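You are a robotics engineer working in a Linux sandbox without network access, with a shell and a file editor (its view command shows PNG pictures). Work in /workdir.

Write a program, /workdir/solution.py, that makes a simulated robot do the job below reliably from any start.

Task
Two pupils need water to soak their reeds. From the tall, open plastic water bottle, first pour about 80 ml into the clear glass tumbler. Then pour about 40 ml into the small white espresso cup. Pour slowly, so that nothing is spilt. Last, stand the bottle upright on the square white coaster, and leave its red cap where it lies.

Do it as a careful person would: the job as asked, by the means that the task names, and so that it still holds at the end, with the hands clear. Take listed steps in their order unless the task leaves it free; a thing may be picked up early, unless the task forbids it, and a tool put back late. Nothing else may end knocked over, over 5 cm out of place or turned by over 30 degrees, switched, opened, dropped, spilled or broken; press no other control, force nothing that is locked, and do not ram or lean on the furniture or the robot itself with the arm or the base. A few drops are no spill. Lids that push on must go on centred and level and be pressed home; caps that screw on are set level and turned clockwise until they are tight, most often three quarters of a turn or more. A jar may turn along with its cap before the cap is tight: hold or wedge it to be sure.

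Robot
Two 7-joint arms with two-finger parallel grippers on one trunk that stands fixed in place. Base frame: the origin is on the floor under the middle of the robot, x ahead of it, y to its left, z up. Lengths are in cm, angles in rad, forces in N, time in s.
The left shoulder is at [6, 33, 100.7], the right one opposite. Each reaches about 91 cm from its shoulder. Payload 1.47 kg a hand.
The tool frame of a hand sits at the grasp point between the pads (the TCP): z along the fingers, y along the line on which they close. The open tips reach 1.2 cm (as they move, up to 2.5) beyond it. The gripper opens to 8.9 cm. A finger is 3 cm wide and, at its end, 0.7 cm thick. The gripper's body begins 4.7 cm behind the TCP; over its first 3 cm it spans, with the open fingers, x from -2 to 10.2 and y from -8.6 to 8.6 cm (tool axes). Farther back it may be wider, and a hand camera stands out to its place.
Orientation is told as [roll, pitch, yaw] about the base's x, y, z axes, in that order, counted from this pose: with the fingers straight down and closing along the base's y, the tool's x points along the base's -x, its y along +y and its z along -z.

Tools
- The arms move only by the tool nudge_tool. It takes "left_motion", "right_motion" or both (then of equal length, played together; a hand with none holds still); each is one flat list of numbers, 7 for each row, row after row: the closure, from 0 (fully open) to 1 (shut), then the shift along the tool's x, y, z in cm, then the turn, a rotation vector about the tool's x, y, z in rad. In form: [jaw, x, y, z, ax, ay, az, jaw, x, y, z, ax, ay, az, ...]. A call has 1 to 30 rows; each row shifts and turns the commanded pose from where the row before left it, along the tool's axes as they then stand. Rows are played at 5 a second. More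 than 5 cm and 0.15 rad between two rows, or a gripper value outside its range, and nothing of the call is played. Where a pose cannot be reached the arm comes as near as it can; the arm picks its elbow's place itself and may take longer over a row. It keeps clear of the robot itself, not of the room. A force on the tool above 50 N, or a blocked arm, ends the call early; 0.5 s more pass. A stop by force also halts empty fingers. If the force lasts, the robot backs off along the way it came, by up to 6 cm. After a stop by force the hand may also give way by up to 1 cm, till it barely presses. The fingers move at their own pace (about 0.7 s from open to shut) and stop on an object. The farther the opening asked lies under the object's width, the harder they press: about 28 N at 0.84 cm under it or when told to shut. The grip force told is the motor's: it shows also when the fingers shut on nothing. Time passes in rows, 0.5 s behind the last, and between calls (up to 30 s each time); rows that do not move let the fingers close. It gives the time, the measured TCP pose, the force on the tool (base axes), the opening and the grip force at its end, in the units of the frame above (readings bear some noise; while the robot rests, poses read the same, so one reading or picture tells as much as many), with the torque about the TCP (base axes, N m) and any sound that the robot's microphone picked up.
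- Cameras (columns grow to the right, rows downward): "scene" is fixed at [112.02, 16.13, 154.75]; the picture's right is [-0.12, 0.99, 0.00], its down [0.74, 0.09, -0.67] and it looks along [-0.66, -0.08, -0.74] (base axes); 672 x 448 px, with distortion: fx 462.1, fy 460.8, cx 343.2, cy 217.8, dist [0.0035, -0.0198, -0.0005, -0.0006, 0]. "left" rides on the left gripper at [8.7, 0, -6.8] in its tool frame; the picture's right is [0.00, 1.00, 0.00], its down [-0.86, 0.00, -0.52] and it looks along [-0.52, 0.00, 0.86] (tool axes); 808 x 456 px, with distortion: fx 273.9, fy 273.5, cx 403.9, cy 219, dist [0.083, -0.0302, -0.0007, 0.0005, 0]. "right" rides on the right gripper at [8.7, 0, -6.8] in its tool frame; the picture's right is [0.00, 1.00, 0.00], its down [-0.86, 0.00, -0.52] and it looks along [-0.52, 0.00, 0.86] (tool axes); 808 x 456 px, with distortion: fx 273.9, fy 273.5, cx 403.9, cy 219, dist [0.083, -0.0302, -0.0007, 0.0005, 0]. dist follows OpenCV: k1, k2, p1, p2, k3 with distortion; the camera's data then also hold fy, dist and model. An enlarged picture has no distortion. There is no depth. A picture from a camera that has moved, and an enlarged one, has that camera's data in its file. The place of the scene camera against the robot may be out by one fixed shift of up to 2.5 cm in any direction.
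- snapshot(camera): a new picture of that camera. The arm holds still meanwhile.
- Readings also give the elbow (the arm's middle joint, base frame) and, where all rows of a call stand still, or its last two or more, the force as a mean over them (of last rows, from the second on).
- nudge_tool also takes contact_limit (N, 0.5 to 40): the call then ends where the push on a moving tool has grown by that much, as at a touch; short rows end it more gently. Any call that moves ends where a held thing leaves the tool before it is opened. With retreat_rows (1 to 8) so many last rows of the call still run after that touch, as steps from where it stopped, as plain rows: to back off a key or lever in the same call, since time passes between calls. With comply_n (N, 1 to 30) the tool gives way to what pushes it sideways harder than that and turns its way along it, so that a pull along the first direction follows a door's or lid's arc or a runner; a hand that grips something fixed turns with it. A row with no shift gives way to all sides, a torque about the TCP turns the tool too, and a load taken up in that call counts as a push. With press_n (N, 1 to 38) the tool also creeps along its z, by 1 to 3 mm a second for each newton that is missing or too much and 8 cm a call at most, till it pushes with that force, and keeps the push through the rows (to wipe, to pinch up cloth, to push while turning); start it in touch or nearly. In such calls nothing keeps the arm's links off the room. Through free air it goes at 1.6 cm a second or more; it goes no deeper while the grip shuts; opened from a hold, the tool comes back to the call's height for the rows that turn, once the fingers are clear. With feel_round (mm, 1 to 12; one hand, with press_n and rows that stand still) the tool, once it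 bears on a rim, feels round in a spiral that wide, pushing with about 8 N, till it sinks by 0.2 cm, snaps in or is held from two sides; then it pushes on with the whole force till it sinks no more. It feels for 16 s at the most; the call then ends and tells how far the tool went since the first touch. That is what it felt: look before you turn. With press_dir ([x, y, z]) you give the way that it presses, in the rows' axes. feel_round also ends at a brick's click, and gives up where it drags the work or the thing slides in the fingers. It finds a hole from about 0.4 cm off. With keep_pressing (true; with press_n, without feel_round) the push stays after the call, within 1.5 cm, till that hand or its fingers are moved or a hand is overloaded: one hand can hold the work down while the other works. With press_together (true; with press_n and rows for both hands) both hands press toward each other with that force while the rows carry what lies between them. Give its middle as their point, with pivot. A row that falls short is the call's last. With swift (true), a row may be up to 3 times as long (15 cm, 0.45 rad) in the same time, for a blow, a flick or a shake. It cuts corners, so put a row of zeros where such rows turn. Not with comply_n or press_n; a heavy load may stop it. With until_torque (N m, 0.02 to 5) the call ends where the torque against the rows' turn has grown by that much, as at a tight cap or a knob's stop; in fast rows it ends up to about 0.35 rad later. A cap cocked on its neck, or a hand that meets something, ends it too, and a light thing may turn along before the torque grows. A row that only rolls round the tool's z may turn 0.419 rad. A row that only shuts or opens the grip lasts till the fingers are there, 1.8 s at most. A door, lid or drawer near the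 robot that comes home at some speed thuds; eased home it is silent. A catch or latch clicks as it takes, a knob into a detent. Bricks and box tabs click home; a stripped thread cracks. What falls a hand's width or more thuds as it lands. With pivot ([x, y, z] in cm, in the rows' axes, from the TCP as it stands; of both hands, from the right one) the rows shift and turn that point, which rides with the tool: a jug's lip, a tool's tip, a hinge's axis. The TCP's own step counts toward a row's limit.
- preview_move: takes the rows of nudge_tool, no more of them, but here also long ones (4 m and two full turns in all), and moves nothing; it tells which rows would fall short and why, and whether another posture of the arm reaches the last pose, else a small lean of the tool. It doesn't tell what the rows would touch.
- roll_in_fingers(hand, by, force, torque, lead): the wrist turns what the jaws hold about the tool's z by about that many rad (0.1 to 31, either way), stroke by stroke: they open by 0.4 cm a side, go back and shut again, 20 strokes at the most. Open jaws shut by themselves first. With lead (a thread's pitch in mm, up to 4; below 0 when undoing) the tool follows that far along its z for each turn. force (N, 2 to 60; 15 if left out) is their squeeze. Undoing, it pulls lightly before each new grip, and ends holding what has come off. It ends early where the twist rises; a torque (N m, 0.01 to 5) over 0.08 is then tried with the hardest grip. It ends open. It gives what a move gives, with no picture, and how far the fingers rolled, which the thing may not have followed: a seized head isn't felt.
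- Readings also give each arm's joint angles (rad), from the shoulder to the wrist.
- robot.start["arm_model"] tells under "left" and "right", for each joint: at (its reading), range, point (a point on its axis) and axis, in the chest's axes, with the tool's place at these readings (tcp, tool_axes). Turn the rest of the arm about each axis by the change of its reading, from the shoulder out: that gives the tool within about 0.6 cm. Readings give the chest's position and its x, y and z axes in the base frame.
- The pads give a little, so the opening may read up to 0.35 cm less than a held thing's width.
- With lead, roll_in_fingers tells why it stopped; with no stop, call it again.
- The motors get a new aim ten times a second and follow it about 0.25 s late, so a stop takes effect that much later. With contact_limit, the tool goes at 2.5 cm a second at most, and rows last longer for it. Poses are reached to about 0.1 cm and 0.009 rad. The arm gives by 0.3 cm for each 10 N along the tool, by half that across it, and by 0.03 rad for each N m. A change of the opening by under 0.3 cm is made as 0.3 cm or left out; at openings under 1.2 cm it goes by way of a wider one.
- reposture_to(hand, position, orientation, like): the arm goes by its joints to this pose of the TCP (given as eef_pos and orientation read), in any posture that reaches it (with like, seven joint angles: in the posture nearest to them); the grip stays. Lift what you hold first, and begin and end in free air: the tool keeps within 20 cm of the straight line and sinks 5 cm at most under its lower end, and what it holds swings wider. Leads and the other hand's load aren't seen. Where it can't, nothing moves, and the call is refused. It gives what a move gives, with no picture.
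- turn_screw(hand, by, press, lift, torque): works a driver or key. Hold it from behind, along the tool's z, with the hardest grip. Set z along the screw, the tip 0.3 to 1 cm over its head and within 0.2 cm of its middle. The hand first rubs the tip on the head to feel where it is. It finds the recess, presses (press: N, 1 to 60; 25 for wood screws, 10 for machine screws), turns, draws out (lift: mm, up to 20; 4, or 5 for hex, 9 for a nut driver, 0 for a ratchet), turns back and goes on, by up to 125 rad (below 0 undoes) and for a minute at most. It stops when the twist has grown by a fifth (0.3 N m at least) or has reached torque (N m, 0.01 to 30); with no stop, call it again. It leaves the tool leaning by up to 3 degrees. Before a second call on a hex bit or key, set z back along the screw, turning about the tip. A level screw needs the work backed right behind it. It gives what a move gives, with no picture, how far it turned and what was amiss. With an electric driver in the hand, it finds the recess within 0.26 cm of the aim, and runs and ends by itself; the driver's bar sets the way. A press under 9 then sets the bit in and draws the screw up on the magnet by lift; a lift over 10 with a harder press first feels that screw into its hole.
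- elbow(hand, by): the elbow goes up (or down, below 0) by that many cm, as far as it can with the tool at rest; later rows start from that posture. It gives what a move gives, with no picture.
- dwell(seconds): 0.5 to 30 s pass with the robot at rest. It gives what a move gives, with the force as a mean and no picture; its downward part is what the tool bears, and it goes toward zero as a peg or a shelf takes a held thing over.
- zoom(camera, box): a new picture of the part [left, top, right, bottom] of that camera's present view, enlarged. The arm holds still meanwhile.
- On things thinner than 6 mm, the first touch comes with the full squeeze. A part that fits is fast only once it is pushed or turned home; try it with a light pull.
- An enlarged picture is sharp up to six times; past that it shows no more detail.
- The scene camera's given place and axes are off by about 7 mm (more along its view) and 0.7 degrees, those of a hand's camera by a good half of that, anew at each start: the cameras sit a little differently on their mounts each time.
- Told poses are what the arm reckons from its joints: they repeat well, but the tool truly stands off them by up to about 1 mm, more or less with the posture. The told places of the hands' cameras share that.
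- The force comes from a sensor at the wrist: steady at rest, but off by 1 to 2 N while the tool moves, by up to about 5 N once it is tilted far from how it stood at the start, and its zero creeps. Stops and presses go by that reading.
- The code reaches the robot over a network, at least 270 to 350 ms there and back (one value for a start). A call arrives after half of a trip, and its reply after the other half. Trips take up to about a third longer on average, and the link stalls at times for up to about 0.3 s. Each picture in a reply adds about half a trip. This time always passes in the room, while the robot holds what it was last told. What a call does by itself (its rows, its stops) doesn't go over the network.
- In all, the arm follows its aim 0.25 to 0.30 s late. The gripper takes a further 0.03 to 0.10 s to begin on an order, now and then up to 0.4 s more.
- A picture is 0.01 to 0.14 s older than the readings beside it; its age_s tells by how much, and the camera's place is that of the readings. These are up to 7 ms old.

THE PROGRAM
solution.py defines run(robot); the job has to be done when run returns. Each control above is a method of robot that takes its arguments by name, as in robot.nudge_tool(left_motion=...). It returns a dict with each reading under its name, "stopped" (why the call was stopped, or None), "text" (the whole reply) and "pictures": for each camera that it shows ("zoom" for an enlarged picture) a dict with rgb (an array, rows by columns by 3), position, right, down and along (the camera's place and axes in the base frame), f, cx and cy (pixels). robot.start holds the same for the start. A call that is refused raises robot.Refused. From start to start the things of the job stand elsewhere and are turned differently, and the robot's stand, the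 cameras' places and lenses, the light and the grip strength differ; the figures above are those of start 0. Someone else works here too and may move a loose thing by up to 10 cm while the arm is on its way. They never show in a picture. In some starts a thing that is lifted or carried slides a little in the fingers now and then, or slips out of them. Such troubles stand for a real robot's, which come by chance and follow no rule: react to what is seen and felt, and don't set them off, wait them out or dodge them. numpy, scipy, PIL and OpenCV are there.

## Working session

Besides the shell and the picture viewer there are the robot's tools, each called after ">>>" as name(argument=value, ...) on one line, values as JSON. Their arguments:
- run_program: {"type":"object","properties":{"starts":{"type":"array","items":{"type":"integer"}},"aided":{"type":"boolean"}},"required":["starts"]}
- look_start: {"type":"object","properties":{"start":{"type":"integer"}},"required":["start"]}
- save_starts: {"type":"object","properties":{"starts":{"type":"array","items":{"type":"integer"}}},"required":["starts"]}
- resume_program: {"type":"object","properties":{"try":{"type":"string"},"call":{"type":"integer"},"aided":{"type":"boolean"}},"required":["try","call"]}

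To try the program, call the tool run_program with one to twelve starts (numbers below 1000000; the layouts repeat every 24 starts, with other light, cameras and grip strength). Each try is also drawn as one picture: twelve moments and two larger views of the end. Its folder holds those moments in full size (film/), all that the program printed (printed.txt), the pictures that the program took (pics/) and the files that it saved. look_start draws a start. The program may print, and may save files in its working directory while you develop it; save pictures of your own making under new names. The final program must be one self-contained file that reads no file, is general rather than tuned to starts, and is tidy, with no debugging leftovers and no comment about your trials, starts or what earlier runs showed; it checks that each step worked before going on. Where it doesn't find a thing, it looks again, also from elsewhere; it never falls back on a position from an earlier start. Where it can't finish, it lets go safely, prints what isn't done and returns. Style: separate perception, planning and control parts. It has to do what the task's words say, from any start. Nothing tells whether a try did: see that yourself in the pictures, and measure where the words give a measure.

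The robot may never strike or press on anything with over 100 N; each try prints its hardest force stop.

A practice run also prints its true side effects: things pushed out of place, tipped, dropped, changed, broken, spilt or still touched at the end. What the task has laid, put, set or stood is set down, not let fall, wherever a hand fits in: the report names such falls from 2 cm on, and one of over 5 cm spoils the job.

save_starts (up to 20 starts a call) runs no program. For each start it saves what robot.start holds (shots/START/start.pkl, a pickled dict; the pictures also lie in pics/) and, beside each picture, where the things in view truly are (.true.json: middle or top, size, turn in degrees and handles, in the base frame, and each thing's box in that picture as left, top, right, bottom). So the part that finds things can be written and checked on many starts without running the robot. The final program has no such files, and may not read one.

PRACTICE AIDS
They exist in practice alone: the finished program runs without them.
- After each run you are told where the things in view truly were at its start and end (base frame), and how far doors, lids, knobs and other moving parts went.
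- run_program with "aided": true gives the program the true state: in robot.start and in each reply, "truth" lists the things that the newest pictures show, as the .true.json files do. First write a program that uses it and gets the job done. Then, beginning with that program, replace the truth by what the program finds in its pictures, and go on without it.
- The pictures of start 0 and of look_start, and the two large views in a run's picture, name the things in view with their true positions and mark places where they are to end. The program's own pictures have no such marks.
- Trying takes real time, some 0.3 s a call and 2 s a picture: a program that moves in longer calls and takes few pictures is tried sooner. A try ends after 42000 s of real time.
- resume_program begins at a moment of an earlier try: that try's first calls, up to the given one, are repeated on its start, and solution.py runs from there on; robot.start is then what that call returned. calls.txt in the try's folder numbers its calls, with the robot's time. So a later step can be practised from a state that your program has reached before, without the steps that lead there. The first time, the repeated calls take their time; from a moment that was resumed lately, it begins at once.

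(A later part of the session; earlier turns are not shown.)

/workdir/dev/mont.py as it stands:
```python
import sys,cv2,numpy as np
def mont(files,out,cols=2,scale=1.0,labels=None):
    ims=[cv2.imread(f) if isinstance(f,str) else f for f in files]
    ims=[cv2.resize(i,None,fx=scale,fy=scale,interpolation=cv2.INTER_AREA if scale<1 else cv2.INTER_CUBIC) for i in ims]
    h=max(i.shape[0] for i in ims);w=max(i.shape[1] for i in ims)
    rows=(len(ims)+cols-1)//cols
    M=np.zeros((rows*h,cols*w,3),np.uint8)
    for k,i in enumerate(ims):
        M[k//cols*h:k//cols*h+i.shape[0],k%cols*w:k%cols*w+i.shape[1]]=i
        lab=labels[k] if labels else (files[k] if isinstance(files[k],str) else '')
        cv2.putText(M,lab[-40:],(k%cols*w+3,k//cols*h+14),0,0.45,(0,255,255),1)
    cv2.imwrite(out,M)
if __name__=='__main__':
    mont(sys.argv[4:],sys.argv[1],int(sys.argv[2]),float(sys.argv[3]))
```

```bash
cd /workdir/dev/src; cat b_see2.py c_plan.py d_flow.py
```

```text
# ======================================================================================
# Perception: the bottle from close by
# ======================================================================================

RING_TUBE = 0.115       # radius of the ring's rounded edge
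RING_ON_BOTTLE = Pose(RING_HEIGHT * UP, np.eye(3))


def squeezed(width):
    """How the fingers flatten the soft bottle, as a scale along each of its axes."""
    return np.array([1.0, min(1.0, width / (2 * BODY_RADIUS)), 1.0])


def locate_bottle(view, guess, scale):
    """The bottle's pose from the outline of its ring, or None if it isn't near the guess."""
    ring, angles = guess @ RING_ON_BOTTLE, all_round(120)
    red = cv2.GaussianBlur(view.redness(), (0, 0), 2.0)
    shifts = np.mgrid[-2:2:0.15, -1.5:1.5:0.15, -3:1:0.12].reshape(3, -1, 1).transpose(1, 2, 0)
    on, outside, inside = (view.sample(red, ring.apply(shifts + scale * circle(r, 0, angles[::4]))).mean(1)
                           for r in (RING_RADIUS - 0.15, RING_RADIUS + 0.5, 0.6))
    ring = ring.shifted(ring.R @ shifts[np.argmax(on - outside - inside), 0])

    chroma = view.rgb[..., 0] - view.rgb[..., 1]
    for reach in (0.25, 0.2, 0.12, 0.08, 0.08):
        spokes = scale * circle(RING_RADIUS - RING_TUBE, 0, angles) @ ring.R.T
        along = np.roll(spokes, -1, 0) - np.roll(spokes, 1, 0)
        outward = unit(np.cross(ring.p + spokes - view.camera.p, along))
        steps = np.linspace(-reach, reach, 41)
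        across = (ring.p + spokes)[:, None] + (RING_TUBE + steps[:, None]) * outward[:, None]
        fall = np.maximum(-np.gradient(view.sample(chroma, across), axis=1), 0)
        offsets = fall ** 3 @ steps / ((fall ** 3).sum(1) + 1e-9)
        sharp = fall.sum(1) > 20
        if sharp.mean() < 0.5:
            return None
        J = np.column_stack([outward, np.cross(spokes, outward) @ ring.R[:, :2]])[sharp]
        fit = least_squares(lambda x: J @ x - offsets[sharp], np.zeros(5), loss="soft_l1", f_scale=reach / 15)
        ring = Pose(ring.p + fit.x[:3], ring.R @ turn([*fit.x[3:], 0]))
    fitting = np.sum(np.abs(fit.fun) < 0.025) / len(angles)
    return ring @ RING_ON_BOTTLE.inverse() if fitting > 0.5 else None


def squeezed_width(view, bottle, opening):
    """The width at which the gripped bottle appears to stand as it did before the fingers closed."""
    def nod(width):
        seen = locate_bottle(view, bottle, squeezed(width))
        return 1 + abs(width - opening) if seen is None else abs(seen.R[:, 2] @ bottle.R[:, 0])
    return min(opening + np.arange(-0.2, 0.36, 0.025), key=nod)


def far_wall(bottle, scale, heights, angles):
    return bottle.apply(scale * circle(BORE, heights, angles))


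def wall_lines(view, bottle, scale):
    """The heights of the edges that run all across the bottle's far wall, lowest first."""
    step = 0.02
    heights, angles = np.arange(0.5, 14.0, step)[:, None], np.linspace(-70, 70, 141) * DEG
    image = np.log(cv2.GaussianBlur(view.rgb, (0, 0), 1.0) + 20)
    unbroken = brighter_below = 0
    for slant in np.arange(-0.45, 0.46, 0.05):
        wall = view.sample(image, far_wall(bottle, scale, heights + slant * np.sin(angles), angles))
        slope = ndimage.gaussian_filter(wall, (2, 1, 0), order=(1, 0, 0)) / step
        edge = np.linalg.norm(slope, axis=-1)
        edge = np.maximum(edge - ndimage.percentile_filter(edge, 40, (41, 1)), 0)
        edge /= edge + 0.5
        unbroken = np.maximum(unbroken, np.sort(edge, axis=1)[:, 15:90].mean(1))
        brighter_below = np.maximum(brighter_below, (edge ** 3 * (slope.sum(-1) < 0)).mean(1))
    shade = np.median(view.sample(image, far_wall(bottle, scale, heights, angles)).mean(-1), axis=1)
    lines = []
    for k in np.flatnonzero((unbroken == ndimage.maximum_filter1d(unbroken, 25)) & (unbroken > 0.45)):
        is_base = k < 50 or heights[k] < 5 and shade[k - 45:k - 25].mean() < shade[k + 5:k + 30].mean() - 0.05
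        if not is_base:
            lines.append(heights[k - 10 + brighter_below[k - 10:k + 11].argmax(), 0])
    return lines


def water_level(view, bottle, scale):
    """The water's depth in the upright bottle, or None. The label's top edge serves as a gauge mark."""
    lines = wall_lines(view, bottle, scale)
    if not lines:
        return None
    level, eye_height = lines[0], bottle.inverse().apply(view.camera.p)[2]
    mark = min(lines[1:], key=lambda height: abs(height - LABEL_TOP), default=LABEL_TOP)
    if abs(mark - LABEL_TOP) < 0.5:
        level -= (mark - LABEL_TOP) * (eye_height - level) / (eye_height - mark)
    return level + 0.8 * BORE * bottle.R[2, 0]


# ======================================================================================
# Planning: the arm and its room
# ======================================================================================

GRIP_HEIGHT, GRIP_PITCH = 11.5, 15 * DEG
OPEN_WIDTH, HOLD_WIDTH = 8.3, 5.5
GRIP_ON_BOTTLE = Pose(GRIP_HEIGHT * UP, pointing(0.0, GRIP_PITCH))
MARGIN = 1.5

WORK_AREA, WORK_RADIUS = np.array([70.0, 6.0, 77.0]), 36.0      # what the left hand can serve
SURVEY_ROUNDS = (   # where the camera stands and what it looks at, from the work area's middle
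    (((-26, 6, 42), (-8, -6)), ((-15, -13, 42), (5, 1)), ((0, 21, 41), (2, -3)), ((-16, 18, 39), (2, 2))),
    (((-8, 28, 39), (-2, -6)), ((2, 8, 39), (14, 6)), ((-8, -6, 46), (4, -8)), ((-30, 0, 48), (-14, -2))),
)
ELBOW_UP = np.array([0.5, 0.0, 0.0, 1.8, 0.0, 0.2, 0.0])        # leaves the wrist free to roll both ways
LOOKOUT = Pose(np.array([36.0, -36.0, 120.0]), turn(25 * DEG * UP) @ FINGERS_DOWN)     # of the right hand


class Arm:
    """Kinematics of one arm; like the robot, it follows a path with the least joint motion."""
    LONGEST_STRETCH = 63.8      # from the shoulder to the wrist

    def __init__(self, start, side):
        model = start["arm_model"][side]
        chest = Pose(np.array(start["chest position"]), np.array(start["chest axes"]).T)
        self.home = np.array(model["at"])
        self.low, self.high = np.array(model["range"]).T + [[0.06], [-0.06]]
        self.points = chest.apply(np.array(model["point"]))
        self.axes = unit(np.array(model["axis"]) @ chest.R.T)
        self.tool = chest @ Pose(np.array(model["tcp"]), np.array(model["tool_axes"]).T)
        self.shoulder = self.points[0]

    def forward(self, joints):
        link, points, axes = Pose(np.zeros(3), np.eye(3)), [], []
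        for point, axis, angle in zip(self.points, self.axes, joints - self.home):
            points.append(link.apply(point))
            axes.append(link.R @ axis)
            R = turn(axis * angle)
            link = link @ Pose(point - R @ point, R)
        return link @ self.tool, np.array(points), np.array(axes)

    def solve(self, pose, joints):
        """Joint angles near the given ones that reach the pose, or None."""
        for _ in range(40):
            tool, points, axes = self.forward(joints)
            error = np.r_[(pose.p - tool.p) / 25, turn_vector(pose.R @ tool.R.T)]
            if np.linalg.norm(error) < 3e-3:
                stretch = np.linalg.norm(points[4] - self.shoulder)
                return joints if stretch < self.LONGEST_STRETCH else None
            J = np.vstack([np.cross(axes, tool.p - points).T / 25, axes.T])
            step = J.T @ np.linalg.solve(J @ J.T + 2e-3 * np.eye(6), error)
            joints = np.clip(joints + step * min(1, 0.4 / np.abs(step).max()), self.low, self.high)
        return None

    def trace(self, path, joints):
        """Poses and joint angles all along a path, or None if some of it is out of reach."""
        states = [(self.forward(joints)[0], joints)]
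        for goal in path:
            first = states[-1][0]
            count = int(first.steps_to(goal, 2.5, 0.15)) + 1
            for k in range(1, count + 1):
                pose = first.toward(goal, k / count)
                joints = self.solve(pose, joints)
                if joints is None:
                    return None
                states.append((pose, joints))
        return states

    def strain(self, joints):
        """Zero in an easy posture; grows toward full stretch and the joints' limits."""
        stretch = np.linalg.norm(self.forward(joints)[1][4] - self.shoulder)
        slack = np.minimum(joints - self.low, self.high - joints).min()
        return max(0, stretch - self.LONGEST_STRETCH + 3) / 3 + max(0, 0.2 - slack) / 0.2

    def wrist_balls(self, joints):
        _, points, axes = self.forward(joints)
        wrist, aside = points[4], axes[5]
        back = axes[4] * np.sign(axes[4] @ (points[3] - wrist))
        centres = [wrist, wrist - 2 * aside, wrist + 6.5 * aside,
                   wrist + 6.5 * aside + 7 * back, wrist + 2 * aside + 14 * back, wrist + 22 * back]
        return np.column_stack([centres, np.full(len(centres), 5.0)])


def hand_balls(opening):
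    """Balls (x, y, z, radius) that cover the gripper and its camera, in the tool frame."""
    pad = opening / 2
    half = [(x, pad + out, z, r) for x in (-0.8, 0.8)
            for out, z, r in ((0.2, 1.5, 0.9), (0.5, 0, 1.0), (0.6, -1.4, 1.1), (0.8, -2.8, 1.2))]
    half += [(0, pad + 1.3, -4.5, 1.8), (0, pad / 2 + 4.6, -7.2, 1.9), (0, 4.8, -9.5, 2.3),
             (0, 2.2, -8.5, 3.4), (0, 1.5, -12, 4.2)]
    middle = [(-3.8, 0, -10.5, 2.6), (0, 0, -16, 5.0), (0, 0, -21, 4.6), (0, 0, -26, 4.6),
              (9.3, 0, -7.8, 2.3)]
    return np.vstack([half, np.array(half) * [1, -1, 1, 1], middle])


def bottle_balls():
    body = [(0, 0, z, 3.1) for z in np.linspace(3.1, 13.3, 9)]
    neck = [(0, 0, z, r) for z, r in ((15, 2.65), (16.5, 2.15), (18, 1.65), (19.6, 1.65), (21, 1.35))]
    heel = np.column_stack([circle(2.5, 0.6, all_round(16)), np.full(16, 0.6)])
    return np.vstack([body, neck, heel])


def placed(balls, pose):
    return np.column_stack([pose.apply(balls[:, :3]), balls[:, 3]])


def loaded_hand_balls(held):
    return np.vstack([hand_balls(HOLD_WIDTH), placed(bottle_balls(), held)])


def columns_of(desk, names):
    """Upright cylinders (x, y, radius, top) that hold the named things."""
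    columns = [(*desk.places[n], SHAPES[n].radius, desk.z + SHAPES[n].top) for n in names]
    if "cup" in names:
        columns.append((*desk.places["cup"], CUP_HANDLE_REACH, desk.z + CUP_HANDLE_TOP))
    return np.array(columns).reshape(-1, 4)


def obstacles(desk, names=("tumbler", "cup")):
    return np.vstack([columns_of(desk, names), desk.clutter, (0, 0, 1e3, desk.z + LOW_CLUTTER)])


def gaps(balls, columns):
    """How far each ball's centre is beside, and over, each column."""
    beside = np.linalg.norm(balls[:, None, :2] - columns[:, :2], axis=-1) - columns[:, 2]
    return np.maximum(beside, 0), balls[:, 2:3] - columns[:, 3]


def clearance(balls, columns):
    beside, over = gaps(balls, columns)
    return (np.hypot(beside, np.maximum(over, 0)) - balls[:, 3:]).min()


def lift_needed(balls, columns, margin):
    beside, over = gaps(balls, columns)
    room = (balls[:, 3:] + margin) ** 2 - beside ** 2
    return np.max(np.sqrt(np.abs(room)) - over, where=room > 0, initial=0.0)


def least_clearance(arm, states, balls, columns):
    return min(clearance(np.vstack([placed(balls, pose), arm.wrist_balls(joints)]), columns)
               for pose, joints in states)


def raised(pose, desk):
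    """The same pose at the height at which the hand, with the bottle or without, clears everything."""
    height = max(obstacles(desk)[:, 3].max() + 3.0 + GRIP_HEIGHT, desk.z + MOUTH_HEIGHT + 7.0)
    return Pose(at_height(pose.p, height), pose.R)


def viewing_pose(eye, target):
    sight = np.subtract(target, eye)
    dip = np.arctan2(-sight[2], np.hypot(*sight[:2]))
    R = pointing(azimuth_of(sight), dip - CAMERA_DIP + 5 * DEG)
    return Pose(eye - R @ CAMERA_ON_TOOL.p, R)


def survey_poses(stations):
    return [viewing_pose(WORK_AREA + eye, WORK_AREA + (*target, 0)) for eye, target in stations]


def looking_past_bottle(pose, point, aside, down):
    """The pose shifted, at its height, till the point shows at these slopes from the camera's axis."""
    camera = pose @ CAMERA_ON_TOOL
    ray = camera.R @ [aside, down, 1.0]
    return pose.shifted(point - camera.p - ray * (point[2] - camera.p[2]) / ray[2])


def search_poses(arm, desk, name):
    """Level poses, to the left of where a thing last stood, from which a held bottle does not hide it."""
    straight = azimuth_of(desk.point(name) - arm.shoulder)
    for swing, aside, down in ((5, 0.9, 0.4), (-15, 0.75, 0.3), (25, 1.05, 0.45), (40, 0.85, 0.2)):
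        level = raised(Pose(np.zeros(3), pointing(straight + swing * DEG, GRIP_PITCH)), desk)
        yield looking_past_bottle(level, desk.mark(name), aside, down)


# ======================================================================================
# Planning: taking the bottle and setting it down
# ======================================================================================


def upright(foot, azimuth):
    return Pose(foot, turn(azimuth * UP))


def backed_off(grip, distance):
    """A pose on the way to a grip: straight behind it at first, then curving upward."""
    return grip.shifted(-distance * grip.R[:, 2] + 0.1 * max(0, distance - 6) ** 2 * UP)


def choose_side(arm, joints, desk, foot, route):
    """The azimuth from which the open hand has most room round a bottle that stands at `foot`.

    `route` gives the path of the hand for a grip pose.
    """
    straight = azimuth_of(foot - arm.shoulder)
    balls, columns, options = hand_balls(OPEN_WIDTH), obstacles(desk), []
    for swing in np.arange(-56, 41, 8) * DEG:
        states = arm.trace(route(upright(foot, straight + swing) @ GRIP_ON_BOTTLE), joints)
        if states is None:
            continue
        room = least_clearance(arm, states, balls, columns[:-1])
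        strain = max(arm.strain(q) for _, q in states[len(states) // 2:])
        options.append((min(room, 2.5) - 0.7 * strain - 0.6 * abs(swing), room, straight + swing))
    if not options or max(options)[1] < -0.5:
        raise Failure("the hand has no free way there")
    return max(options)[2]


# ======================================================================================
# Planning: where to hold the bottle for a pour
# ======================================================================================

RIM_GAP = 0.7           # between the bottle's neck and the rim that it pours over
LIP_SETBACK = {"tumbler": 1.3, "cup": 0.9}      # the stream arcs forward from the lip


@dataclass
class Stance:
    """A way to hold the bottle over a vessel: the tool pose for every tilt of the bottle."""
    lip: np.ndarray     # where the lip would be without any lift
    azimuth: float      # the way that the mouth points
    spin: float         # of the hand round the bottle's axis; at 0 it would be on top
    held: Pose
    tilts: tuple = (0.0,)
    lifts: tuple = (0.0,)

    def lift(self, tilt):
        return np.interp(tilt, self.tilts, self.lifts)

    def pose(self, tilt):
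        lean = turn(self.azimuth * UP) @ turn([0, tilt, 0])
        foot = self.lip + self.lift(tilt) * UP - lean @ [MOUTH_RADIUS, 0, MOUTH_HEIGHT]
        return Pose(foot, lean @ turn(self.spin * UP)) @ self.held.inverse()

    def run_up(self, tilt):
        return [self.pose(t) for t in np.linspace(self.tilts[0], tilt, 4)]

    def way_in(self, desk):
        """Upright on high, tilted there with the vessel in full view, then over the vessel and down."""
        tilt = self.tilts[0]
        low = self.pose(tilt).shifted(max(1.0, 10.0 - self.lift(tilt)) * UP + 3.0 * heading(self.azimuth))
        low = low.shifted(lift_needed(placed(loaded_hand_balls(self.held), low), obstacles(desk), MARGIN) * UP)
        over = max(low, raised(low, desk), key=lambda pose: pose.p[2])
        high = looking_past_bottle(over, self.lip, 0.88 * np.sign(self.spin), -0.3)
        return [Pose(high.p, self.pose(0.0).R), high, over, low]


def with_lifts(stance, desk, name, tilts, wrists=None):
    """The stance with the lip, at each tilt, as low as the room round the vessel allows."""
    flat = replace(stance, tilts=(0.0,), lifts=(0.0,))
    own = columns_of(desk, [name])
    others = obstacles(desk, [n for n, _ in SERVINGS if n != name])
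    balls, lifts = loaded_hand_balls(stance.held), []
    for k, tilt in enumerate(tilts):
        body = placed(balls if wrists is None else np.vstack([balls, wrists[k]]), flat.pose(tilt))
        lifts.append(max(lift_needed(body, own, RIM_GAP), lift_needed(body, others[:-1], MARGIN),
                         lift_needed(body, others[-1:], 0.3)))
    return replace(stance, tilts=tuple(tilts), lifts=tuple(lifts))


def fit_stance(arm, joints, desk, name, stance, tilts, from_afar):
    """Fit a stance to the vessel and the whole arm. Gives it and its strain, or None."""
    lip = desk.point(name, SHAPES[name].top) - LIP_SETBACK[name] * heading(stance.azimuth)
    stance = with_lifts(replace(stance, lip=lip), desk, name, tilts)
    if from_afar:
        states = arm.trace(stance.way_in(desk), joints)
        if states is None:
            return None
        joints = states[-1][1]
    wrists, strain = [], 0.0
    for tilt in tilts:
        states = arm.trace([stance.pose(tilt)], joints)
        if states is None:
            return None
        pose, joints = states[-1]
        wrists.append(placed(arm.wrist_balls(joints), pose.inverse()))
        strain = max(strain, arm.strain(joints))
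    return with_lifts(stance, desk, name, tilts, wrists), strain


def choose_stance(arm, joints, desk, name, held, tilts, first_flow):
    """The stance in easy reach in which the water has the shortest fall."""
    straight = azimuth_of(desk.point(name) - arm.shoulder)
    options = []
    for side in (1, -1):
        for swing in np.arange(-50, 51, 12.5) * DEG:
            for spin in (50 * DEG, 62 * DEG):
                draft = Stance(np.zeros(3), straight - side * (85 * DEG + swing), side * spin, held)
                fit = fit_stance(arm, joints, desk, name, draft, tilts, True)
                if fit is not None:
                    cost = fit[0].lift(first_flow) + fit[1] + 0.6 * abs(swing) + 0.5 * (side < 0)
                    options.append((cost, fit[0]))
    if not options:
        raise Failure(f"the {name} is out of reach")
    return min(options, key=lambda option: option[0])[1]


# ======================================================================================
# Planning: how far and how long to tilt
# ======================================================================================

ROW_TIME, MOST_ROWS = 0.2, 30
CALL_PAUSE = 0.9        # the arm rests this long between two calls
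WEIR = 22.0             # flow over the lip, per square of the water's height above it
POUR_HEAD = 0.8         # a slow stream that does not yet break up into drops
TIP_RATE, BACK_RATE = 5 * DEG, 10 * DEG
RUN_UP = 9 * DEG        # a pour begins and ends this far short of the tilt at which water comes


def bottle_slices(top):
    edges = np.linspace(BOTTLE_HEIGHTS[0], top, 151)
    heights = (edges[1:] + edges[:-1]) / 2
    return heights, np.interp(heights, BOTTLE_HEIGHTS, BOTTLE_BORES), edges[1] - edges[0]


def volume_at_level(level):
    _, radii, thickness = bottle_slices(level)
    return np.pi * thickness * np.sum(radii ** 2)


def volume_at_tilt(tilt, head):
    """What the tilted bottle holds with the surface `head` above its lip."""
    heights, radii, thickness = bottle_slices(MOUTH_HEIGHT)
    tilt, head = np.asarray(tilt)[..., None], np.asarray(head)[..., None]
    surface = BOTTLE_BORES[-1] - ((MOUTH_HEIGHT - heights) * np.cos(tilt) + head) / np.sin(tilt)
    cut = np.clip(surface / radii, -1, 1)
    return thickness * np.sum(radii ** 2 * (np.arccos(cut) - cut * np.sqrt(1 - cut ** 2)), axis=-1)


def tilt_for(volume, head=0.0):
    tilts = np.arange(115, 30, -1) * DEG
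    return np.interp(volume, volume_at_tilt(tilts, head), tilts)


def flow(volume, tilt):
    heads = np.linspace(0, 2, 11)
    return WEIR * np.interp(volume, volume_at_tilt(tilt, heads), heads) ** 2


def outflow(volume, tilts):
    """What runs out while the rows with these tilts are played."""
    rows = np.arange(len(tilts))
    ends = (rows + 1) * ROW_TIME + rows // MOST_ROWS * CALL_PAUSE
    times = np.column_stack([ends - 0.999 * ROW_TIME, ends]).ravel()
    step, left = 0.05, volume
    for tilt in np.interp(np.arange(0, ends[-1], step), times, np.r_[tilts[0], np.repeat(tilts, 2)[:-1]]):
        left -= step * flow(left, tilt)
    return volume - left


def plan_tilts(volume, amount):
    """The tilt for each row of a pour: tip to a steady stream, keep it up, and break off in time."""
    ramp, left = [tilt_for(volume) - RUN_UP], volume
    while left > max(volume - amount - 5, 3):
        ramp.append(min(ramp[-1] + TIP_RATE * ROW_TIME, tilt_for(left, POUR_HEAD)))
        left -= ROW_TIME * flow(left, ramp[-1])
    rest = tilt_for(volume - amount) - RUN_UP

    def broken_off(moment):
        rows = np.arange(len(ramp) + MOST_ROWS)
        tilts = (np.interp(np.minimum(rows, moment), rows[:len(ramp)], ramp)
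                 - BACK_RATE * ROW_TIME * np.maximum(rows - moment, 0))
        return tilts[(rows <= moment) | (tilts > rest)]

    moments = np.arange(0, len(ramp), 0.5)
    return broken_off(np.interp(amount, [outflow(volume, broken_off(m)) for m in moments], moments))
```

```bash
cd /workdir/dev/src; cat e_hand.py f_job.py
```

```text
# ======================================================================================
# Control: one hand
# ======================================================================================


class Hand:
    """Moves one hand along paths given in the base frame, and keeps its latest readings."""
    CLOSURES, WIDTHS = (1.0, 0.3, 0.0), (0.0, 6.2, 8.88)

    def __init__(self, robot, side):
        self.robot, self.side = robot, side
        self.arm = Arm(robot.start, side)
        self.reply = robot.start
        self.aim = self.pose        # rows count from the commanded pose, not the measured one
        self.closure = 0.0
        self.mount = AS_TOLD

    def reading(self, name):
        return np.array(self.reply[f"{self.side}_{name}"], float)

    @property
    def pose(self):
        R = Rotation.from_euler("xyz", self.reading("orientation")).as_matrix() @ FINGERS_DOWN
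        return Pose(self.reading("eef_pos"), R)

    @property
    def joints(self):
        return self.reading("joint angles")

    def play(self, poses, **options):
        """One call, with a row for each pose. Gives the reason if it was stopped."""
        rows, last = [], self.aim
        for pose in poses:
            step = last.inverse() @ pose
            rows += [float(v) for v in (self.closure, *step.p, *turn_vector(step.R))]
            last = pose
        self.reply = self.robot.nudge_tool(**{f"{self.side}_motion": rows}, **options)
        strayed = self.reply["stopped"] or last.steps_to(self.pose, 0.5, 0.03) > 1
        self.aim = self.pose if strayed else last.toward(self.pose, 0.3)
        return self.reply["stopped"]

    def follow(self, path, speed=9.0, turn_speed=0.35):
        """Go through the poses, easing in and out so that the water stays calm."""
        keys = [self.aim, *path]
        spans = [max(a.steps_to(b, speed, turn_speed), 1e-6) for a, b in zip(keys, path)]
        times = np.r_[0, np.cumsum(spans)]
        calls = int(times[-1] / ROW_TIME / (MOST_ROWS - 3)) + 1
        rows = int(times[-1] / ROW_TIME / calls) + 3
        eased = (1 - np.cos(np.pi * np.arange(1, rows + 1) / rows)) / 2
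        for call in range(calls):
            spots = np.interp((call + eased) / calls * times[-1], times, np.arange(len(keys)))
            legs = np.minimum(spots.astype(int), len(path) - 1)
            stopped = self.play([keys[k].toward(keys[k + 1], s - k) for k, s in zip(legs, spots)])
            if stopped:
                raise Failure(f"the {self.side} arm was stopped: {stopped}")
        if self.pose.steps_to(path[-1], 0.8, 0.04) > 1:
            raise Failure(f"the {self.side} arm fell short of its aim")

    def open_to(self, width):
        self.closure = np.interp(width, self.WIDTHS, self.CLOSURES)
        self.play([self.aim])

    def reposture(self, pose, like):
        orientation = Rotation.from_matrix(pose.R @ FINGERS_DOWN.T).as_euler("xyz")
        self.reply = self.robot.reposture_to(hand=self.side, position=pose.p.tolist(),
                                             orientation=orientation.tolist(), like=like.tolist())
        self.aim = self.pose

    def lift_elbow(self):
        with suppress(self.robot.Refused):
            self.reply = self.robot.elbow(hand=self.side, by=20)
            self.aim = self.pose

    def upward_force(self):
        return self.robot.dwell(seconds=1.0)[f"{self.side}_mean force"][2]

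    def look(self, blockers):
        return View(self.robot.snapshot(camera=self.side)["pictures"][self.side], self.mount, blockers)

    def look_closer(self, view, points, blockers=()):
        """An enlarged picture of the part of the present view that holds the points."""
        size = np.array(view.clear.shape[::-1])
        pixels = view.project(points).reshape(-1, 2)
        pixels = np.clip(pixels[pixels[:, 0] > -size[0]], 20, size - 20)
        box = [int(v) for v in (*pixels.min(0) - 20, *pixels.max(0) + 20)]
        return View(self.robot.zoom(camera=self.side, box=box)["pictures"]["zoom"], self.mount, blockers)


# ======================================================================================
# Control: the job
# ======================================================================================

MOVED_AT_MOST = 13.0    # how far from its last place a thing is looked for
SIGHT_TILT = 64 * DEG   # up to this tilt the camera sees the vessel under the bottle's mouth
TRIES = 4


class BottleLost(Failure):
    """The bottle is no longer between the fingers."""


class Job:
    def __init__(self, robot):
        self.start = robot.start
        self.hand, self.helper = Hand(robot, "left"), Hand(robot, "right")
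        self.arm = self.hand.arm
        self.desk = None
        self.held = None        # the bottle's pose in the tool frame
        self.trim = AS_TOLD     # takes the error out of the bottle's pose as the camera sees it
        self.pad_give = 0.0     # by how much the held bottle is wider than the opening reads
        self.volume = None
        self.poured = {name: 0.0 for name, _ in SERVINGS}
        self.on_coaster = False

    # ---- looking ---------------------------------------------------------------------

    def in_the_way(self):
        balls = hand_balls(self.hand.reading("opening")) if self.held is None else loaded_hand_balls(self.held)
        return placed(balls, self.hand.pose)

    def look(self):
        return self.hand.look(self.in_the_way())

    def survey(self):
        """Look from several sides until all the things are found, and learn how the cameras sit."""
        views = [View(self.start["pictures"]["left"], blockers=self.in_the_way())]
        self.helper.follow([LOOKOUT], speed=15)
        first = survey_poses(SURVEY_ROUNDS[0])[0].shifted(8 * UP)
        self.hand.follow([Pose(at_height(self.hand.aim.p, LOOKOUT.p[2]), self.hand.aim.R)], speed=15)
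        self.hand.reposture(first, self.arm.solve(first, ELBOW_UP))
        for stations in SURVEY_ROUNDS:
            for pose in survey_poses(stations):
                if self.arm.trace([pose], self.hand.joints):
                    self.hand.follow([pose], speed=15, turn_speed=0.45)
                    views.append(self.look())
            z = rough_desk_height(views[1:], WORK_AREA, WORK_RADIUS)
            places = {name: agreed_place(views, name, at_height(WORK_AREA, z + shape.mark), WORK_RADIUS)
                      for name, shape in SHAPES.items()}
            missing = [name for name, place in places.items() if place is None]
            if not missing:
                break
        else:
            raise Failure("could not find the " + " and the ".join(missing))
        self.hand.mount, self.desk = settle(views, Desk(z, places))
        for view in views:
            view.cover(placed(bottle_balls(), upright(self.desk.point("bottle"), 0.0)))
        self.desk.clutter = tall_clutter(views, self.desk, WORK_AREA, WORK_RADIUS)
        view = self.helper.look(self.in_the_way())
        point, sureness = spot_thing(view, "coaster", self.desk.mark("coaster"), 2.0)
        if sureness >= 1:
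            self.helper.mount = AS_TOLD.shifted((self.desk.mark("coaster") - point) @ view.told.R)

    def find(self, name, view, hand=None):
        """Bring a thing's place up to date from the present view. Tells whether it shows."""
        point = confirm_thing(view, name, self.desk.mark(name))
        if point is None:
            point, sureness = spot_thing(view, name, self.desk.mark(name), MOVED_AT_MOST)
            if 0.5 < sureness < 1.2:
                around = point + circle(SHAPES[name].radius + 1, 0, all_round(24))
                closer = (hand or self.hand).look_closer(view, around, self.in_the_way())
                point, sureness = spot_thing(closer, name, point, 1.0)
            if sureness < 1:
                return False
        self.desk.places[name] = point[:2]
        return True

    def search(self, name):
        """Look for a thing that has gone out of sight, from one side after another."""
        self.rise()
        poses = survey_poses(sum(SURVEY_ROUNDS, ())) if self.held is None else search_poses(self.arm, self.desk, name)
        for pose in poses:
            if self.arm.trace([pose], self.hand.joints):
                self.move([pose])
                if self.find(name, self.look()):
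                    return
        raise Failure(f"the {name} is no longer to be seen")

    def stands_near(self, name, place, view, hand=None):
        """Whether a thing still stands where the present plan has it. Searches for it if need be."""
        if self.find(name, view, hand):
            return np.linalg.norm(self.desk.places[name] - place) < 1.5
        self.search(name)
        return False

    def squeeze(self):
        return squeezed(self.hand.reading("opening") + self.pad_give)

    def check_hold(self):
        """Measure how the bottle now sits in the fingers. Gives the view."""
        for _ in range(TRIES):
            view = self.look()
            guess = self.hand.pose @ self.held @ self.trim.inverse()
            bottle = locate_bottle(view, guess, self.squeeze())
            if bottle is not None:
                self.held = self.hand.pose.inverse() @ bottle @ self.trim
                return view
            self.move([self.hand.aim.shifted(0.7 * UP)])
        raise Failure("the camera does not show how the bottle sits in the fingers")

    def gauge(self, least, most):
        """The water in the upright bottle, once two looks from different sides agree; else None."""
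        readings = []
        for swing in (14, -28, -12, 26):
            view = self.check_hold()
            bottle, scale = self.hand.pose @ self.held, self.squeeze()
            wall = far_wall(bottle, scale, np.array([[0.0], [14.0]]), np.linspace(-80, 80, 9) * DEG)
            level = water_level(self.hand.look_closer(view, wall), bottle, scale)
            if level is not None and least < volume_at_level(level) < most:
                readings.append(volume_at_level(level))
                alike = [v for v in readings if abs(v - readings[-1]) < 3]
                if len(alike) > 1:
                    return np.mean(alike)
            turned = Pose(self.hand.aim.p, turn(swing * DEG * UP) @ self.hand.aim.R)
            if self.arm.trace([turned], self.hand.joints):
                self.move([turned])
        return None

    # ---- carrying --------------------------------------------------------------------

    def move(self, path, **pace):
        try:
            self.hand.follow(path, **pace)
        finally:
            self.feel_bottle()

    def feel_bottle(self):
        if self.held is not None and self.hand.reading("gripper_force") < 3:
            self.desk.places["bottle"] = (self.hand.pose @ self.held).p[:2]
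            self.held = None
            raise BottleLost("the bottle slipped out of the fingers")

    def rise(self):
        """Go straight up, clear of everything, and bring a held bottle upright."""
        aim = self.hand.aim
        path = [max(aim, raised(aim, self.desk), key=lambda pose: pose.p[2])]
        if self.held is not None:
            path.append(Pose(path[0].p, righting((aim @ self.held).R[:, 2]) @ aim.R))
        self.move(path)

    def let_go(self):
        self.held = None
        for width in (5.8, 6.4, OPEN_WIDTH):
            self.hand.open_to(width)
        self.move([backed_off(self.hand.aim, 6), backed_off(self.hand.aim, 8)], speed=5)
        self.rise()

    # ---- taking the bottle -----------------------------------------------------------

    def approach(self):
        """Close in on the bottle, look by look. Gives its pose, or None if it has been moved."""
        stages = (17, 13, 10, 7, 4, 0)
        azimuth = choose_side(self.arm, self.hand.joints, self.desk, self.desk.point("bottle"),
                              lambda grip: [backed_off(grip, distance) for distance in stages])
        standing = upright(self.desk.point("bottle"), azimuth)
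        self.move([raised(backed_off(standing @ GRIP_ON_BOTTLE, stages[0]), self.desk)], speed=15)
        self.hand.lift_elbow()
        if not self.stands_near("bottle", standing.p[:2], self.look()):
            return None
        for distance in stages:
            self.move([backed_off(standing @ GRIP_ON_BOTTLE, distance)])
            view = self.look()
            seen = locate_bottle(view, standing, squeezed(OPEN_WIDTH))
            if seen is None:
                self.find("bottle", view)
                self.move([backed_off(standing @ GRIP_ON_BOTTLE, max(distance, 7))])
                self.rise()
                return None
            ring = (seen @ RING_ON_BOTTLE).p
            self.desk.places["bottle"] = ring[:2]
            standing = upright(self.desk.point("bottle"), azimuth)
        self.trim = seen.inverse() @ upright(ring - RING_HEIGHT * UP, azimuth)
        return seen @ self.trim

    def take_bottle(self):
        self.hand.open_to(OPEN_WIDTH)
        for _ in range(TRIES):
            bottle = self.approach()
            if bottle is not None:
                break
        else:
            raise Failure("could not get the fingers round the bottle")
        self.move([bottle @ GRIP_ON_BOTTLE])
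        for width in (6.6, 6.1, 5.6, 5.1):
            self.hand.open_to(width)
        self.held = self.hand.pose.inverse() @ bottle
        self.feel_bottle()
        opening = self.hand.reading("opening")
        self.pad_give = squeezed_width(self.look(), bottle @ self.trim.inverse(), opening) - opening
        self.move([self.hand.aim.shifted(1.5 * UP)], speed=3)
        self.check_hold()
        self.rise()

    def renew_grip_if_slipped(self):
        self.check_hold()
        if self.held.inverse().steps_to(GRIP_ON_BOTTLE, 1.4, 8 * DEG) > 1:
            foot = self.desk.point("bottle")
            self.set_down(foot, self.hover_over(foot))
            self.take_bottle()
            self.check_hold()

    # ---- pouring ---------------------------------------------------------------------

    def line_up(self, name, first, deepest):
        """Bring the lip over the vessel, at the first tilt. Gives the stance, or None if the vessel was moved."""
        place = self.desk.places[name]
        tilts = np.linspace(min(SIGHT_TILT, first - 4 * DEG), deepest, 9)
        stance = choose_stance(self.arm, self.hand.joints, self.desk, name, self.held, tilts, first + RUN_UP)
        way = stance.way_in(self.desk)
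        for leg in (way[:2], way[2:]):
            self.move(leg)
            view = self.check_hold()
            if not self.stands_near(name, place, view):
                return None
            for other in self.poured.keys() - {name}:
                self.find(other, view)
        fit = fit_stance(self.arm, self.hand.joints, self.desk, name, replace(stance, held=self.held), tilts, False)
        if fit is None:
            return None
        self.move(fit[0].run_up(first), speed=6, turn_speed=0.2)
        view, rim = self.check_hold(), self.desk.mark(name)
        if share_in_view(view, name, rim) > 0.3 and confirm_thing(view, name, rim) is None:
            return None
        return replace(fit[0], held=self.held)

    def pour(self, name, amount):
        tilts = plan_tilts(self.volume, amount)
        for _ in range(TRIES):
            stance = self.line_up(name, tilts[0], tilts.max())
            if stance is not None:
                break
            self.rise()
        else:
            raise Failure(f"could not bring the bottle over the {name}")
        for first in range(0, len(tilts), MOST_ROWS):
            if self.hand.play([stance.pose(tilt) for tilt in tilts[first:first + MOST_ROWS]]):
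                break
        self.feel_bottle()
        self.move(stance.run_up(tilts[0])[::-1] + stance.way_in(self.desk)[-1:], speed=7, turn_speed=0.25)
        place = self.desk.places[name]
        if self.find(name, self.check_hold()) and np.linalg.norm(self.desk.places[name] - place) > 1.5:
            print(f"The {name} was moved during the pour; some water may have missed it.")
        self.rise()

    def is_served(self, name, amount):
        return self.poured[name] > amount - max(5.0, 0.09 * amount)

    def serve(self, name, amount):
        """Pour, see by the bottle's level what came out, and top up if it was too little."""
        for _ in range(TRIES):
            if self.is_served(name, amount):
                return
            wanted = amount - self.poured[name]
            if self.volume < wanted + 5:
                raise Failure("there is too little water in the bottle")
            self.renew_grip_if_slipped()
            self.pour(name, wanted)
            left = self.gauge(self.volume - wanted - 30, self.volume + 5)
            if left is None:
                print(f"The level could not be read after the pour into the {name}; going by the flow.")
                left = self.volume - wanted
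            self.poured[name] += self.volume - left
            self.volume = left
        if not self.is_served(name, amount):
            raise Failure(f"too little water runs into the {name}")

    # ---- setting the bottle down -----------------------------------------------------

    def hover_over(self, foot):
        """Carry the bottle to above a spot. Gives the azimuth at which the hand has room there."""
        def route(grip):
            return [raised(grip, self.desk), grip, backed_off(grip, 6), raised(backed_off(grip, 8), self.desk)]
        azimuth = choose_side(self.arm, self.hand.joints, self.desk, foot, route)
        self.move([raised(upright(foot, azimuth) @ self.held.inverse(), self.desk)])
        return azimuth

    def lower_to(self, foot, azimuth):
        self.check_hold()
        self.move([upright(foot, azimuth) @ self.held.inverse()], speed=6)

    def set_down(self, foot, azimuth):
        """Lower the bottle until the desk bears it, and let go."""
        self.lower_to(foot + 1.5 * UP, azimuth)
        hanging, lowest = self.hand.upward_force(), self.hand.aim.p[2] - 2.5
        for _ in range(TRIES):
            drops = np.arange(0.1, max(self.hand.aim.p[2] - lowest, 0.15), 0.1)
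            self.hand.play([self.hand.aim.shifted(-drop * UP) for drop in drops], contact_limit=3)
            if self.hand.upward_force() > hanging + 0.7:
                return self.let_go()
        raise Failure("the bottle does not come to stand")

    def stand_on_coaster(self):
        """The right hand's camera keeps the coaster in sight while the bottle hides it from the left's."""
        self.renew_grip_if_slipped()
        for _ in range(TRIES):
            place = self.desk.places["coaster"]
            azimuth = self.hover_over(self.desk.mark("coaster"))
            if self.stands_near("coaster", place, self.helper.look(self.in_the_way()), self.helper):
                self.lower_to(self.desk.mark("coaster") + 5 * UP, azimuth)
                self.find("coaster", self.helper.look(self.in_the_way()), self.helper)
                if np.linalg.norm(self.desk.places["coaster"] - place) < 1.5:
                    return self.set_down(self.desk.mark("coaster"), azimuth)
            self.rise()
        raise Failure("could not bring the bottle over the coaster")

    def see_bottle_on_coaster(self):
        self.desk.places["bottle"] = self.desk.places["coaster"]
        view = self.look()
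        self.find("coaster", view)
        if not self.find("bottle", view):
            self.search("bottle")
        return np.linalg.norm(self.desk.places["bottle"] - self.desk.places["coaster"]) < 1.6

    # ---- the whole -------------------------------------------------------------------

    def do(self):
        self.survey()
        for _ in range(TRIES):
            try:
                self.take_bottle()
                if self.volume is None:
                    self.volume = self.gauge(0, np.inf)
                if self.volume is None:
                    raise Failure("the water level in the bottle cannot be read")
                for name, amount in SERVINGS:
                    self.serve(name, amount)
                self.stand_on_coaster()
                self.on_coaster = self.see_bottle_on_coaster()
            except BottleLost as mishap:
                print(f"Taking the bottle again: {mishap}.")
                self.let_go()
                self.search("bottle")
            if self.on_coaster:
                return
        raise Failure("the bottle does not stay in the fingers or on the coaster")

    def give_up(self):
        """Stand a held bottle back where it was taken from, and move the hand clear."""
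        if self.desk is not None:
            self.rise()
        if self.held is not None:
            foot = self.desk.point("bottle")
            self.set_down(foot, self.hover_over(foot))

    def report(self):
        for name, amount in SERVINGS:
            state = "Done" if self.is_served(name, amount) else "NOT done"
            print(f"{state}: {amount:.0f} ml into the {name} ({self.poured[name]:.0f} ml poured).")
        print(f"{'Done' if self.on_coaster else 'NOT done'}: the bottle stood on the coaster.")


def run(robot):
    job = Job(robot)
    try:
        job.do()
    except (Failure, robot.Refused) as trouble:
        print(f"Cannot finish: {trouble}.")
        try:
            job.give_up()
        except (Failure, robot.Refused) as further:
            print(f"Cannot put the bottle back: {further}.")
    job.report()
```

```bash
cd /workdir/dev; cat logwrap.py verify.py dry.py common.py vess.py; ls ../runs; ls ../runs/* | head -80
```

```text
# ---------------- development logging ----------------
import pickle, time, traceback
np.set_printoptions(precision=2, suppress=True, linewidth=200)
LOG=[]; TRUE={}; LINES=[]; T0=time.time(); JOB=[None]; NOW=[0,0]
def say(*a): LINES.append('#%d t=%.1f r=%d '%(NOW[1],NOW[0],time.time()-T0)+' '.join(str(x) for x in a))
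def txy(name):
    t=TRUE.get({'bottle':'water bottle','cup':'espresso cup'}.get(name,name))
    if t is None: return np.zeros(2)
    p=np.array(t['centre'][:2]); return p-1.2*heading(t['yaw']*DEG)[:2] if name=='cup' else p
class Proxy:
    def __init__(s,r):
        s.r=r; s.Refused=r.Refused; s.start=r.start; s.note('start',{},r.start)
    def note(s,name,k,r):
        NOW[0]=r.get('time_s',NOW[0]); j=JOB[0]
        for t in r.get('truth',[]):
            o=TRUE.get(t['name'])
            if o and 'centre' in t and np.linalg.norm(np.subtract(o['centre'],t['centre']))>0.35 and (t['name']!='water bottle' or j.held is None): say('MOVED',t['name'],o['centre'],t['centre'],'hand',j.hand.pose.p)
            TRUE[t['name']]=t
        e={a:b for a,b in r.items() if a not in('pictures','truth')}
        e['cams']={}
        for c,p in r.get('pictures',{}).items():
            e['cams'][c]={a:b for a,b in p.items() if a!='rgb'}; cv2.imwrite('my_%03d_%s.png'%(NOW[1],c),p['rgb'][...,::-1])
        if j: e.update(tool=tuple(j.hand.pose),held=j.held and tuple(j.held),mount=tuple(j.hand.mount),rmount=tuple(j.helper.mount),opening=float(j.hand.reading('opening')),where=[f.name for f in traceback.extract_stack() if hasattr(Job,f.name)])
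        e['true']=dict(TRUE); LOG.append((name,k,e))
        if r.get('stopped'): say('STOPPED',r['stopped'])
        if 'sound' in r.get('text',''): say('SOUND',[l for l in r['text'].splitlines() if 'sound' in l])
    def __getattr__(s,name):
        def f(**k):
            NOW[1]+=1; r=getattr(s.r,name)(**k); s.note(name,k,r); return r
        return f
def after(owner,name,g):
    f=globals()[name] if owner is None else getattr(owner,name)
    def w(*a,**k):
        r=f(*a,**k); g(r,*a,**k); return r
    if owner is None: globals()[name]=w
    else: setattr(owner,name,w)
def relhold(j):
    r=GRIP_ON_BOTTLE@j.held; return r.apply(GRIP_HEIGHT*UP)-GRIP_HEIGHT*UP,turn_vector(r.R)/DEG
after(Job,'survey',lambda r,j:say('survey z %.2f'%j.desk.z,{n:p-txy(n) for n,p in j.desk.places.items()},'mount',j.hand.mount.p,turn_vector(j.hand.mount.R)/DEG,j.helper.mount.p,'clutter',len(j.desk.clutter),j.desk.clutter[:,3].max(initial=0),'q',j.hand.joints))
after(None,'spot_thing',lambda r,v,n,m,reach:JOB[0].desk is not None and say('   spot',n,reach,'%.2f'%r[1],r[0][:2]-txy(n)))
after(None,'locate_bottle',lambda r,v,g,s:(r is None or JOB[0].held is None) and say('  ring',r and ((r@RING_ON_BOTTLE).p-at_height(txy('bottle'),94.6),r.R[2,:2]/DEG)))
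after(Job,'check_hold',lambda r,j:say('  hold',*relhold(j),j.hand.reading('opening'),j.hand.reading('gripper_force'),'err',(j.hand.pose@j.held).apply(10.65*UP)-TRUE.get('water bottle',{'centre':0})['centre'],'q',j.hand.joints))
after(None,'wall_lines',lambda r,*a:say('  lines',np.array(r)))
after(None,'water_level',lambda r,*a:say('  level',r and (round(r,2),round(volume_at_level(r),1))))
after(None,'choose_side',lambda r,arm,q,d,f,_:say('side %.0f swing %.0f'%(r/DEG,(r-azimuth_of(f-arm.shoulder))/DEG)))
after(None,'choose_stance',lambda r,*a:say('stance az %.0f spin %.0f'%(r.azimuth/DEG,r.spin/DEG),np.array(r.lifts)))
after(None,'confirm_thing',lambda r,v,n,p:say('   confirm',n,'share %.2f'%share_in_view(v,n,p),None if r is None else r[:2]-txy(n)))
after(None,'plan_tilts',lambda r,v,a:(say('PLAN V %.1f want %.1f'%(v,a),len(r),'max %.2f'%(r.max()/DEG)),LOG.append(('plan',{},dict(v=v,a=a,tilts=r,n=NOW[1])))))
after(Job,'gauge',lambda r,*a:(say('GAUGE',r),LOG.append(('gauge',{},dict(v=r)))))
after(Hand,'upward_force',lambda r,h:say('force',r,h.pose.p))
after(Job,'__init__',lambda r,j,robot:JOB.__setitem__(0,j))
after(None,'squeezed_width',lambda r,v,b,o:say('width',r,o))
after(Hand,'lift_elbow',lambda r,h:say('elbow',h.joints,h.reading('elbow'),h.reply['text'][-150:].replace('\n',' ')))
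real_run=run
def run(robot):
    try: real_run(Proxy(robot))
    except Exception: say(traceback.format_exc()); print(traceback.format_exc()[-600:])
    finally:
        open('trace.txt','w').write('\n'.join(LINES)+'\n'); pickle.dump(LOG,open('log.pkl','wb'))
        print('real',round(time.time()-T0),'sim',NOW[0])
def _verify(r,j):
    if j.desk is None or j.held is not None: return
    for name,_ in SERVINGS:
        P=j.desk.point(name,3); az=azimuth_of(P-j.arm.shoulder)
        for back,up in ((9,34),)+(((27,31),) if name=='tumbler' else ()):
            pose=viewing_pose(P-back*heading(az-(0.6 if back>20 else 0))+up*UP,P)
            if j.arm.trace([pose],j.hand.joints):
                j.hand.follow([Pose(at_height(j.hand.aim.p,105),j.hand.aim.R),Pose(at_height(pose.p,max(pose.p[2],103)),pose.R)],15,0.45); v=j.look()
                j.hand.look_closer(v,j.desk.point(name)+circle(SHAPES[name].radius-1,np.array([[0],[SHAPES[name].top]]),all_round(12))); say('VERIFY',name)
after(Job,'report',_verify)
_pt=plan_tilts
def plan_tilts(v,a):
    class A(np.ndarray):
        def max(s): return top
    top=_pt(v,a).max(); return np.array([tilt_for(JOB[0].volume)-RUN_UP]*2).view(A)
def _serve(j,name,amount):
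    j.renew_grip_if_slipped(); j.pour(name,amount); j.poured[name]=amount
Job.serve=_serve
import pickle,time,glob,sys,os,json
exec(''.join(open(f).read() for f in sorted(glob.glob('/workdir/dev/src/*.py'))))
from mont import mont
np.set_printoptions(precision=2,suppress=True,linewidth=170)
def cams(R): return pickle.load(open(f'/workdir/runs/{R}/cams.pkl','rb'))
def pic(R,n):
    c=dict(cams(R)[n]); c['rgb']=cv2.imread(f'/workdir/runs/{R}/my_{n}.png')[...,::-1]; return c
def true_xy(T,name):
    t=T[{'bottle':'water bottle','cup':'espresso cup'}.get(name,name)]
    p=np.array(t['centre'][:2])
    return p-1.2*heading(t['yaw']*DEG)[:2] if name=='cup' else p
def load(R):
    L=pickle.load(open(f'/workdir/runs/{R}/log.pkl','rb')); return [l for l in L if l[0] not in ('plan','gauge')],L
def lview(R,n,calls=None,cam=None,block=True):
    e=(calls or load(R)[0])[n][2]; cam=cam or next(iter(e['cams'])); c=dict(e['cams'][cam]); c['rgb']=cv2.imread(f'/workdir/runs/{R}/my_{n:03d}_{cam}.png')[...,::-1]
    b=hand_balls(e['opening']) if e['held'] is None else loaded_hand_balls(Pose(*e['held']))
    return View(c,Pose(*e['rmount' if cam=='right' else 'mount']),placed(b,Pose(*e['tool'])) if block else ()),e
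from common import *
def rz_map(v,name,xy,z0):
    """edge strength for circles (r,z) on the vessel axis, seen through its mouth"""
    top=z0+SHAPES[name].top; P=at_height(xy,z0+SHAPES[name].mark); P=confirm_thing(v,name,P) if confirm_thing(v,name,P) is not None else P
    rin={'cup':2.5,'tumbler':3.6}[name]
    rs=np.arange(1.0,rin+0.15,0.01); zs=np.arange(0.3,SHAPES[name].top-1,0.02); A=all_round(120)
    img=np.log(cv2.GaussianBlur(v.rgb,(0,0),0.8)+20); out=[]; eye=v.camera.p
    for z in zs:
        pts=at_height(P,z0+z)+circle(rs[:,None],0,A)
        s=v.sample(img,pts); g=np.linalg.norm(ndimage.gaussian_filter1d(s,1.5,axis=0,order=1),axis=-1)/0.01
        hit=pts+(eye-pts)*((top-z0-z)/(eye[2]-z0-z))
        vis=(np.linalg.norm(hit[...,:2]-P[:2],axis=-1)<rin)&(v.sample(v.clear,pts)>0.99)
        out.append((g/(g+1.5)*vis).sum(1)/np.maximum(vis.sum(1),50))
    return rs,zs,np.array(out),P
def peaks(rs,zs,M,n=3):
    idx=np.argwhere(M==ndimage.maximum_filter(M,(21,15))); idx=sorted(idx,key=lambda i:-M[tuple(i)])[:n]
    return [(round(rs[j],2),round(zs[i],2),round(float(M[i,j]),2)) for i,j in idx]
if __name__=='__main__':
  ims=[];lab=[]
  for R,n,name in (('008_start4',79,'tumbler'),('008_start4',81,'tumbler'),('008_start4',87,'tumbler'),('008_start4',158,'tumbler'),('008_start4',98,'cup'),('008_start4',104,'cup'),('008_start4',164,'cup'),('007_start4',80,'cup'),('007_start4',74,'tumbler')):
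    v,e=lview(R,n); rs,zs,M,P=rz_map(v,name,true_xy(e['true'],name),75.06); pk=peaks(rs,zs,M); print(R,n,name,np.array(pk).tolist())
    im=v.rgb.astype(np.uint8)[...,::-1].copy()
    for (r,z,_),c in zip(pk,((0,0,255),(0,255,0),(255,0,0))):
        for p in v.project(at_height(P,75.06+z)+circle(r,0,all_round(40))): cv2.circle(im,tuple(np.int32(p.round())),1,c,-1)
    c=np.int32(v.project(at_height(P,79))); x=np.clip(c[0]-230,0,max(0,im.shape[1]-460)); ims.append(im[:,x:x+460]); lab.append(f'{R} {n}')
  mont(ims,'m1.png',3,1.2,lab)
002_start0
003_start0
004_start0
005_start1
005_start2
006_start3
007_start4
008_start4
../runs/002_start0:
calls.txt
cams.pkl
film
film.png
log.pkl
my_at.png
my_held.png
my_pre.png
my_s0.png
my_s1.png
my_zb.png
my_zb2.png
my_zc.png
pics
printed.txt
solution.py

../runs/003_start0:
calls.txt
cams.pkl
film
film.png
log.pkl
my_l0.png
my_l0z.png
my_l1.png
my_l1z.png
my_lt70.png
my_lt72.png
my_lt74.png
my_lt76.png
my_lt78.png
my_lt80.png
my_lt82.png
my_lt84.png
my_r0.png
my_r0bot.png
my_r0top.png
my_r0z.png
my_r1.png
my_rend.png
my_rt70.png
my_rt72.png
my_rt74.png
my_rt76.png
my_rt78.png
my_rt80.png
my_rt82.png
my_rt84.png
my_s1.png
my_send.png
pics
printed.txt
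solution.py

../runs/004_start0:
calls.txt
cams.pkl
film
film.png
log.pkl
my_a0.png
my_a1.png
my_a2.png
my_a3.png
my_a4.png
my_a5.png
my_a6.png
my_a7.png
my_a8.png
my_a9.png
my_b0.png
my_lev0.png
my_lev1.png
my_lev2.png
my_r1.png
my_rend.png
pics
printed.txt
```

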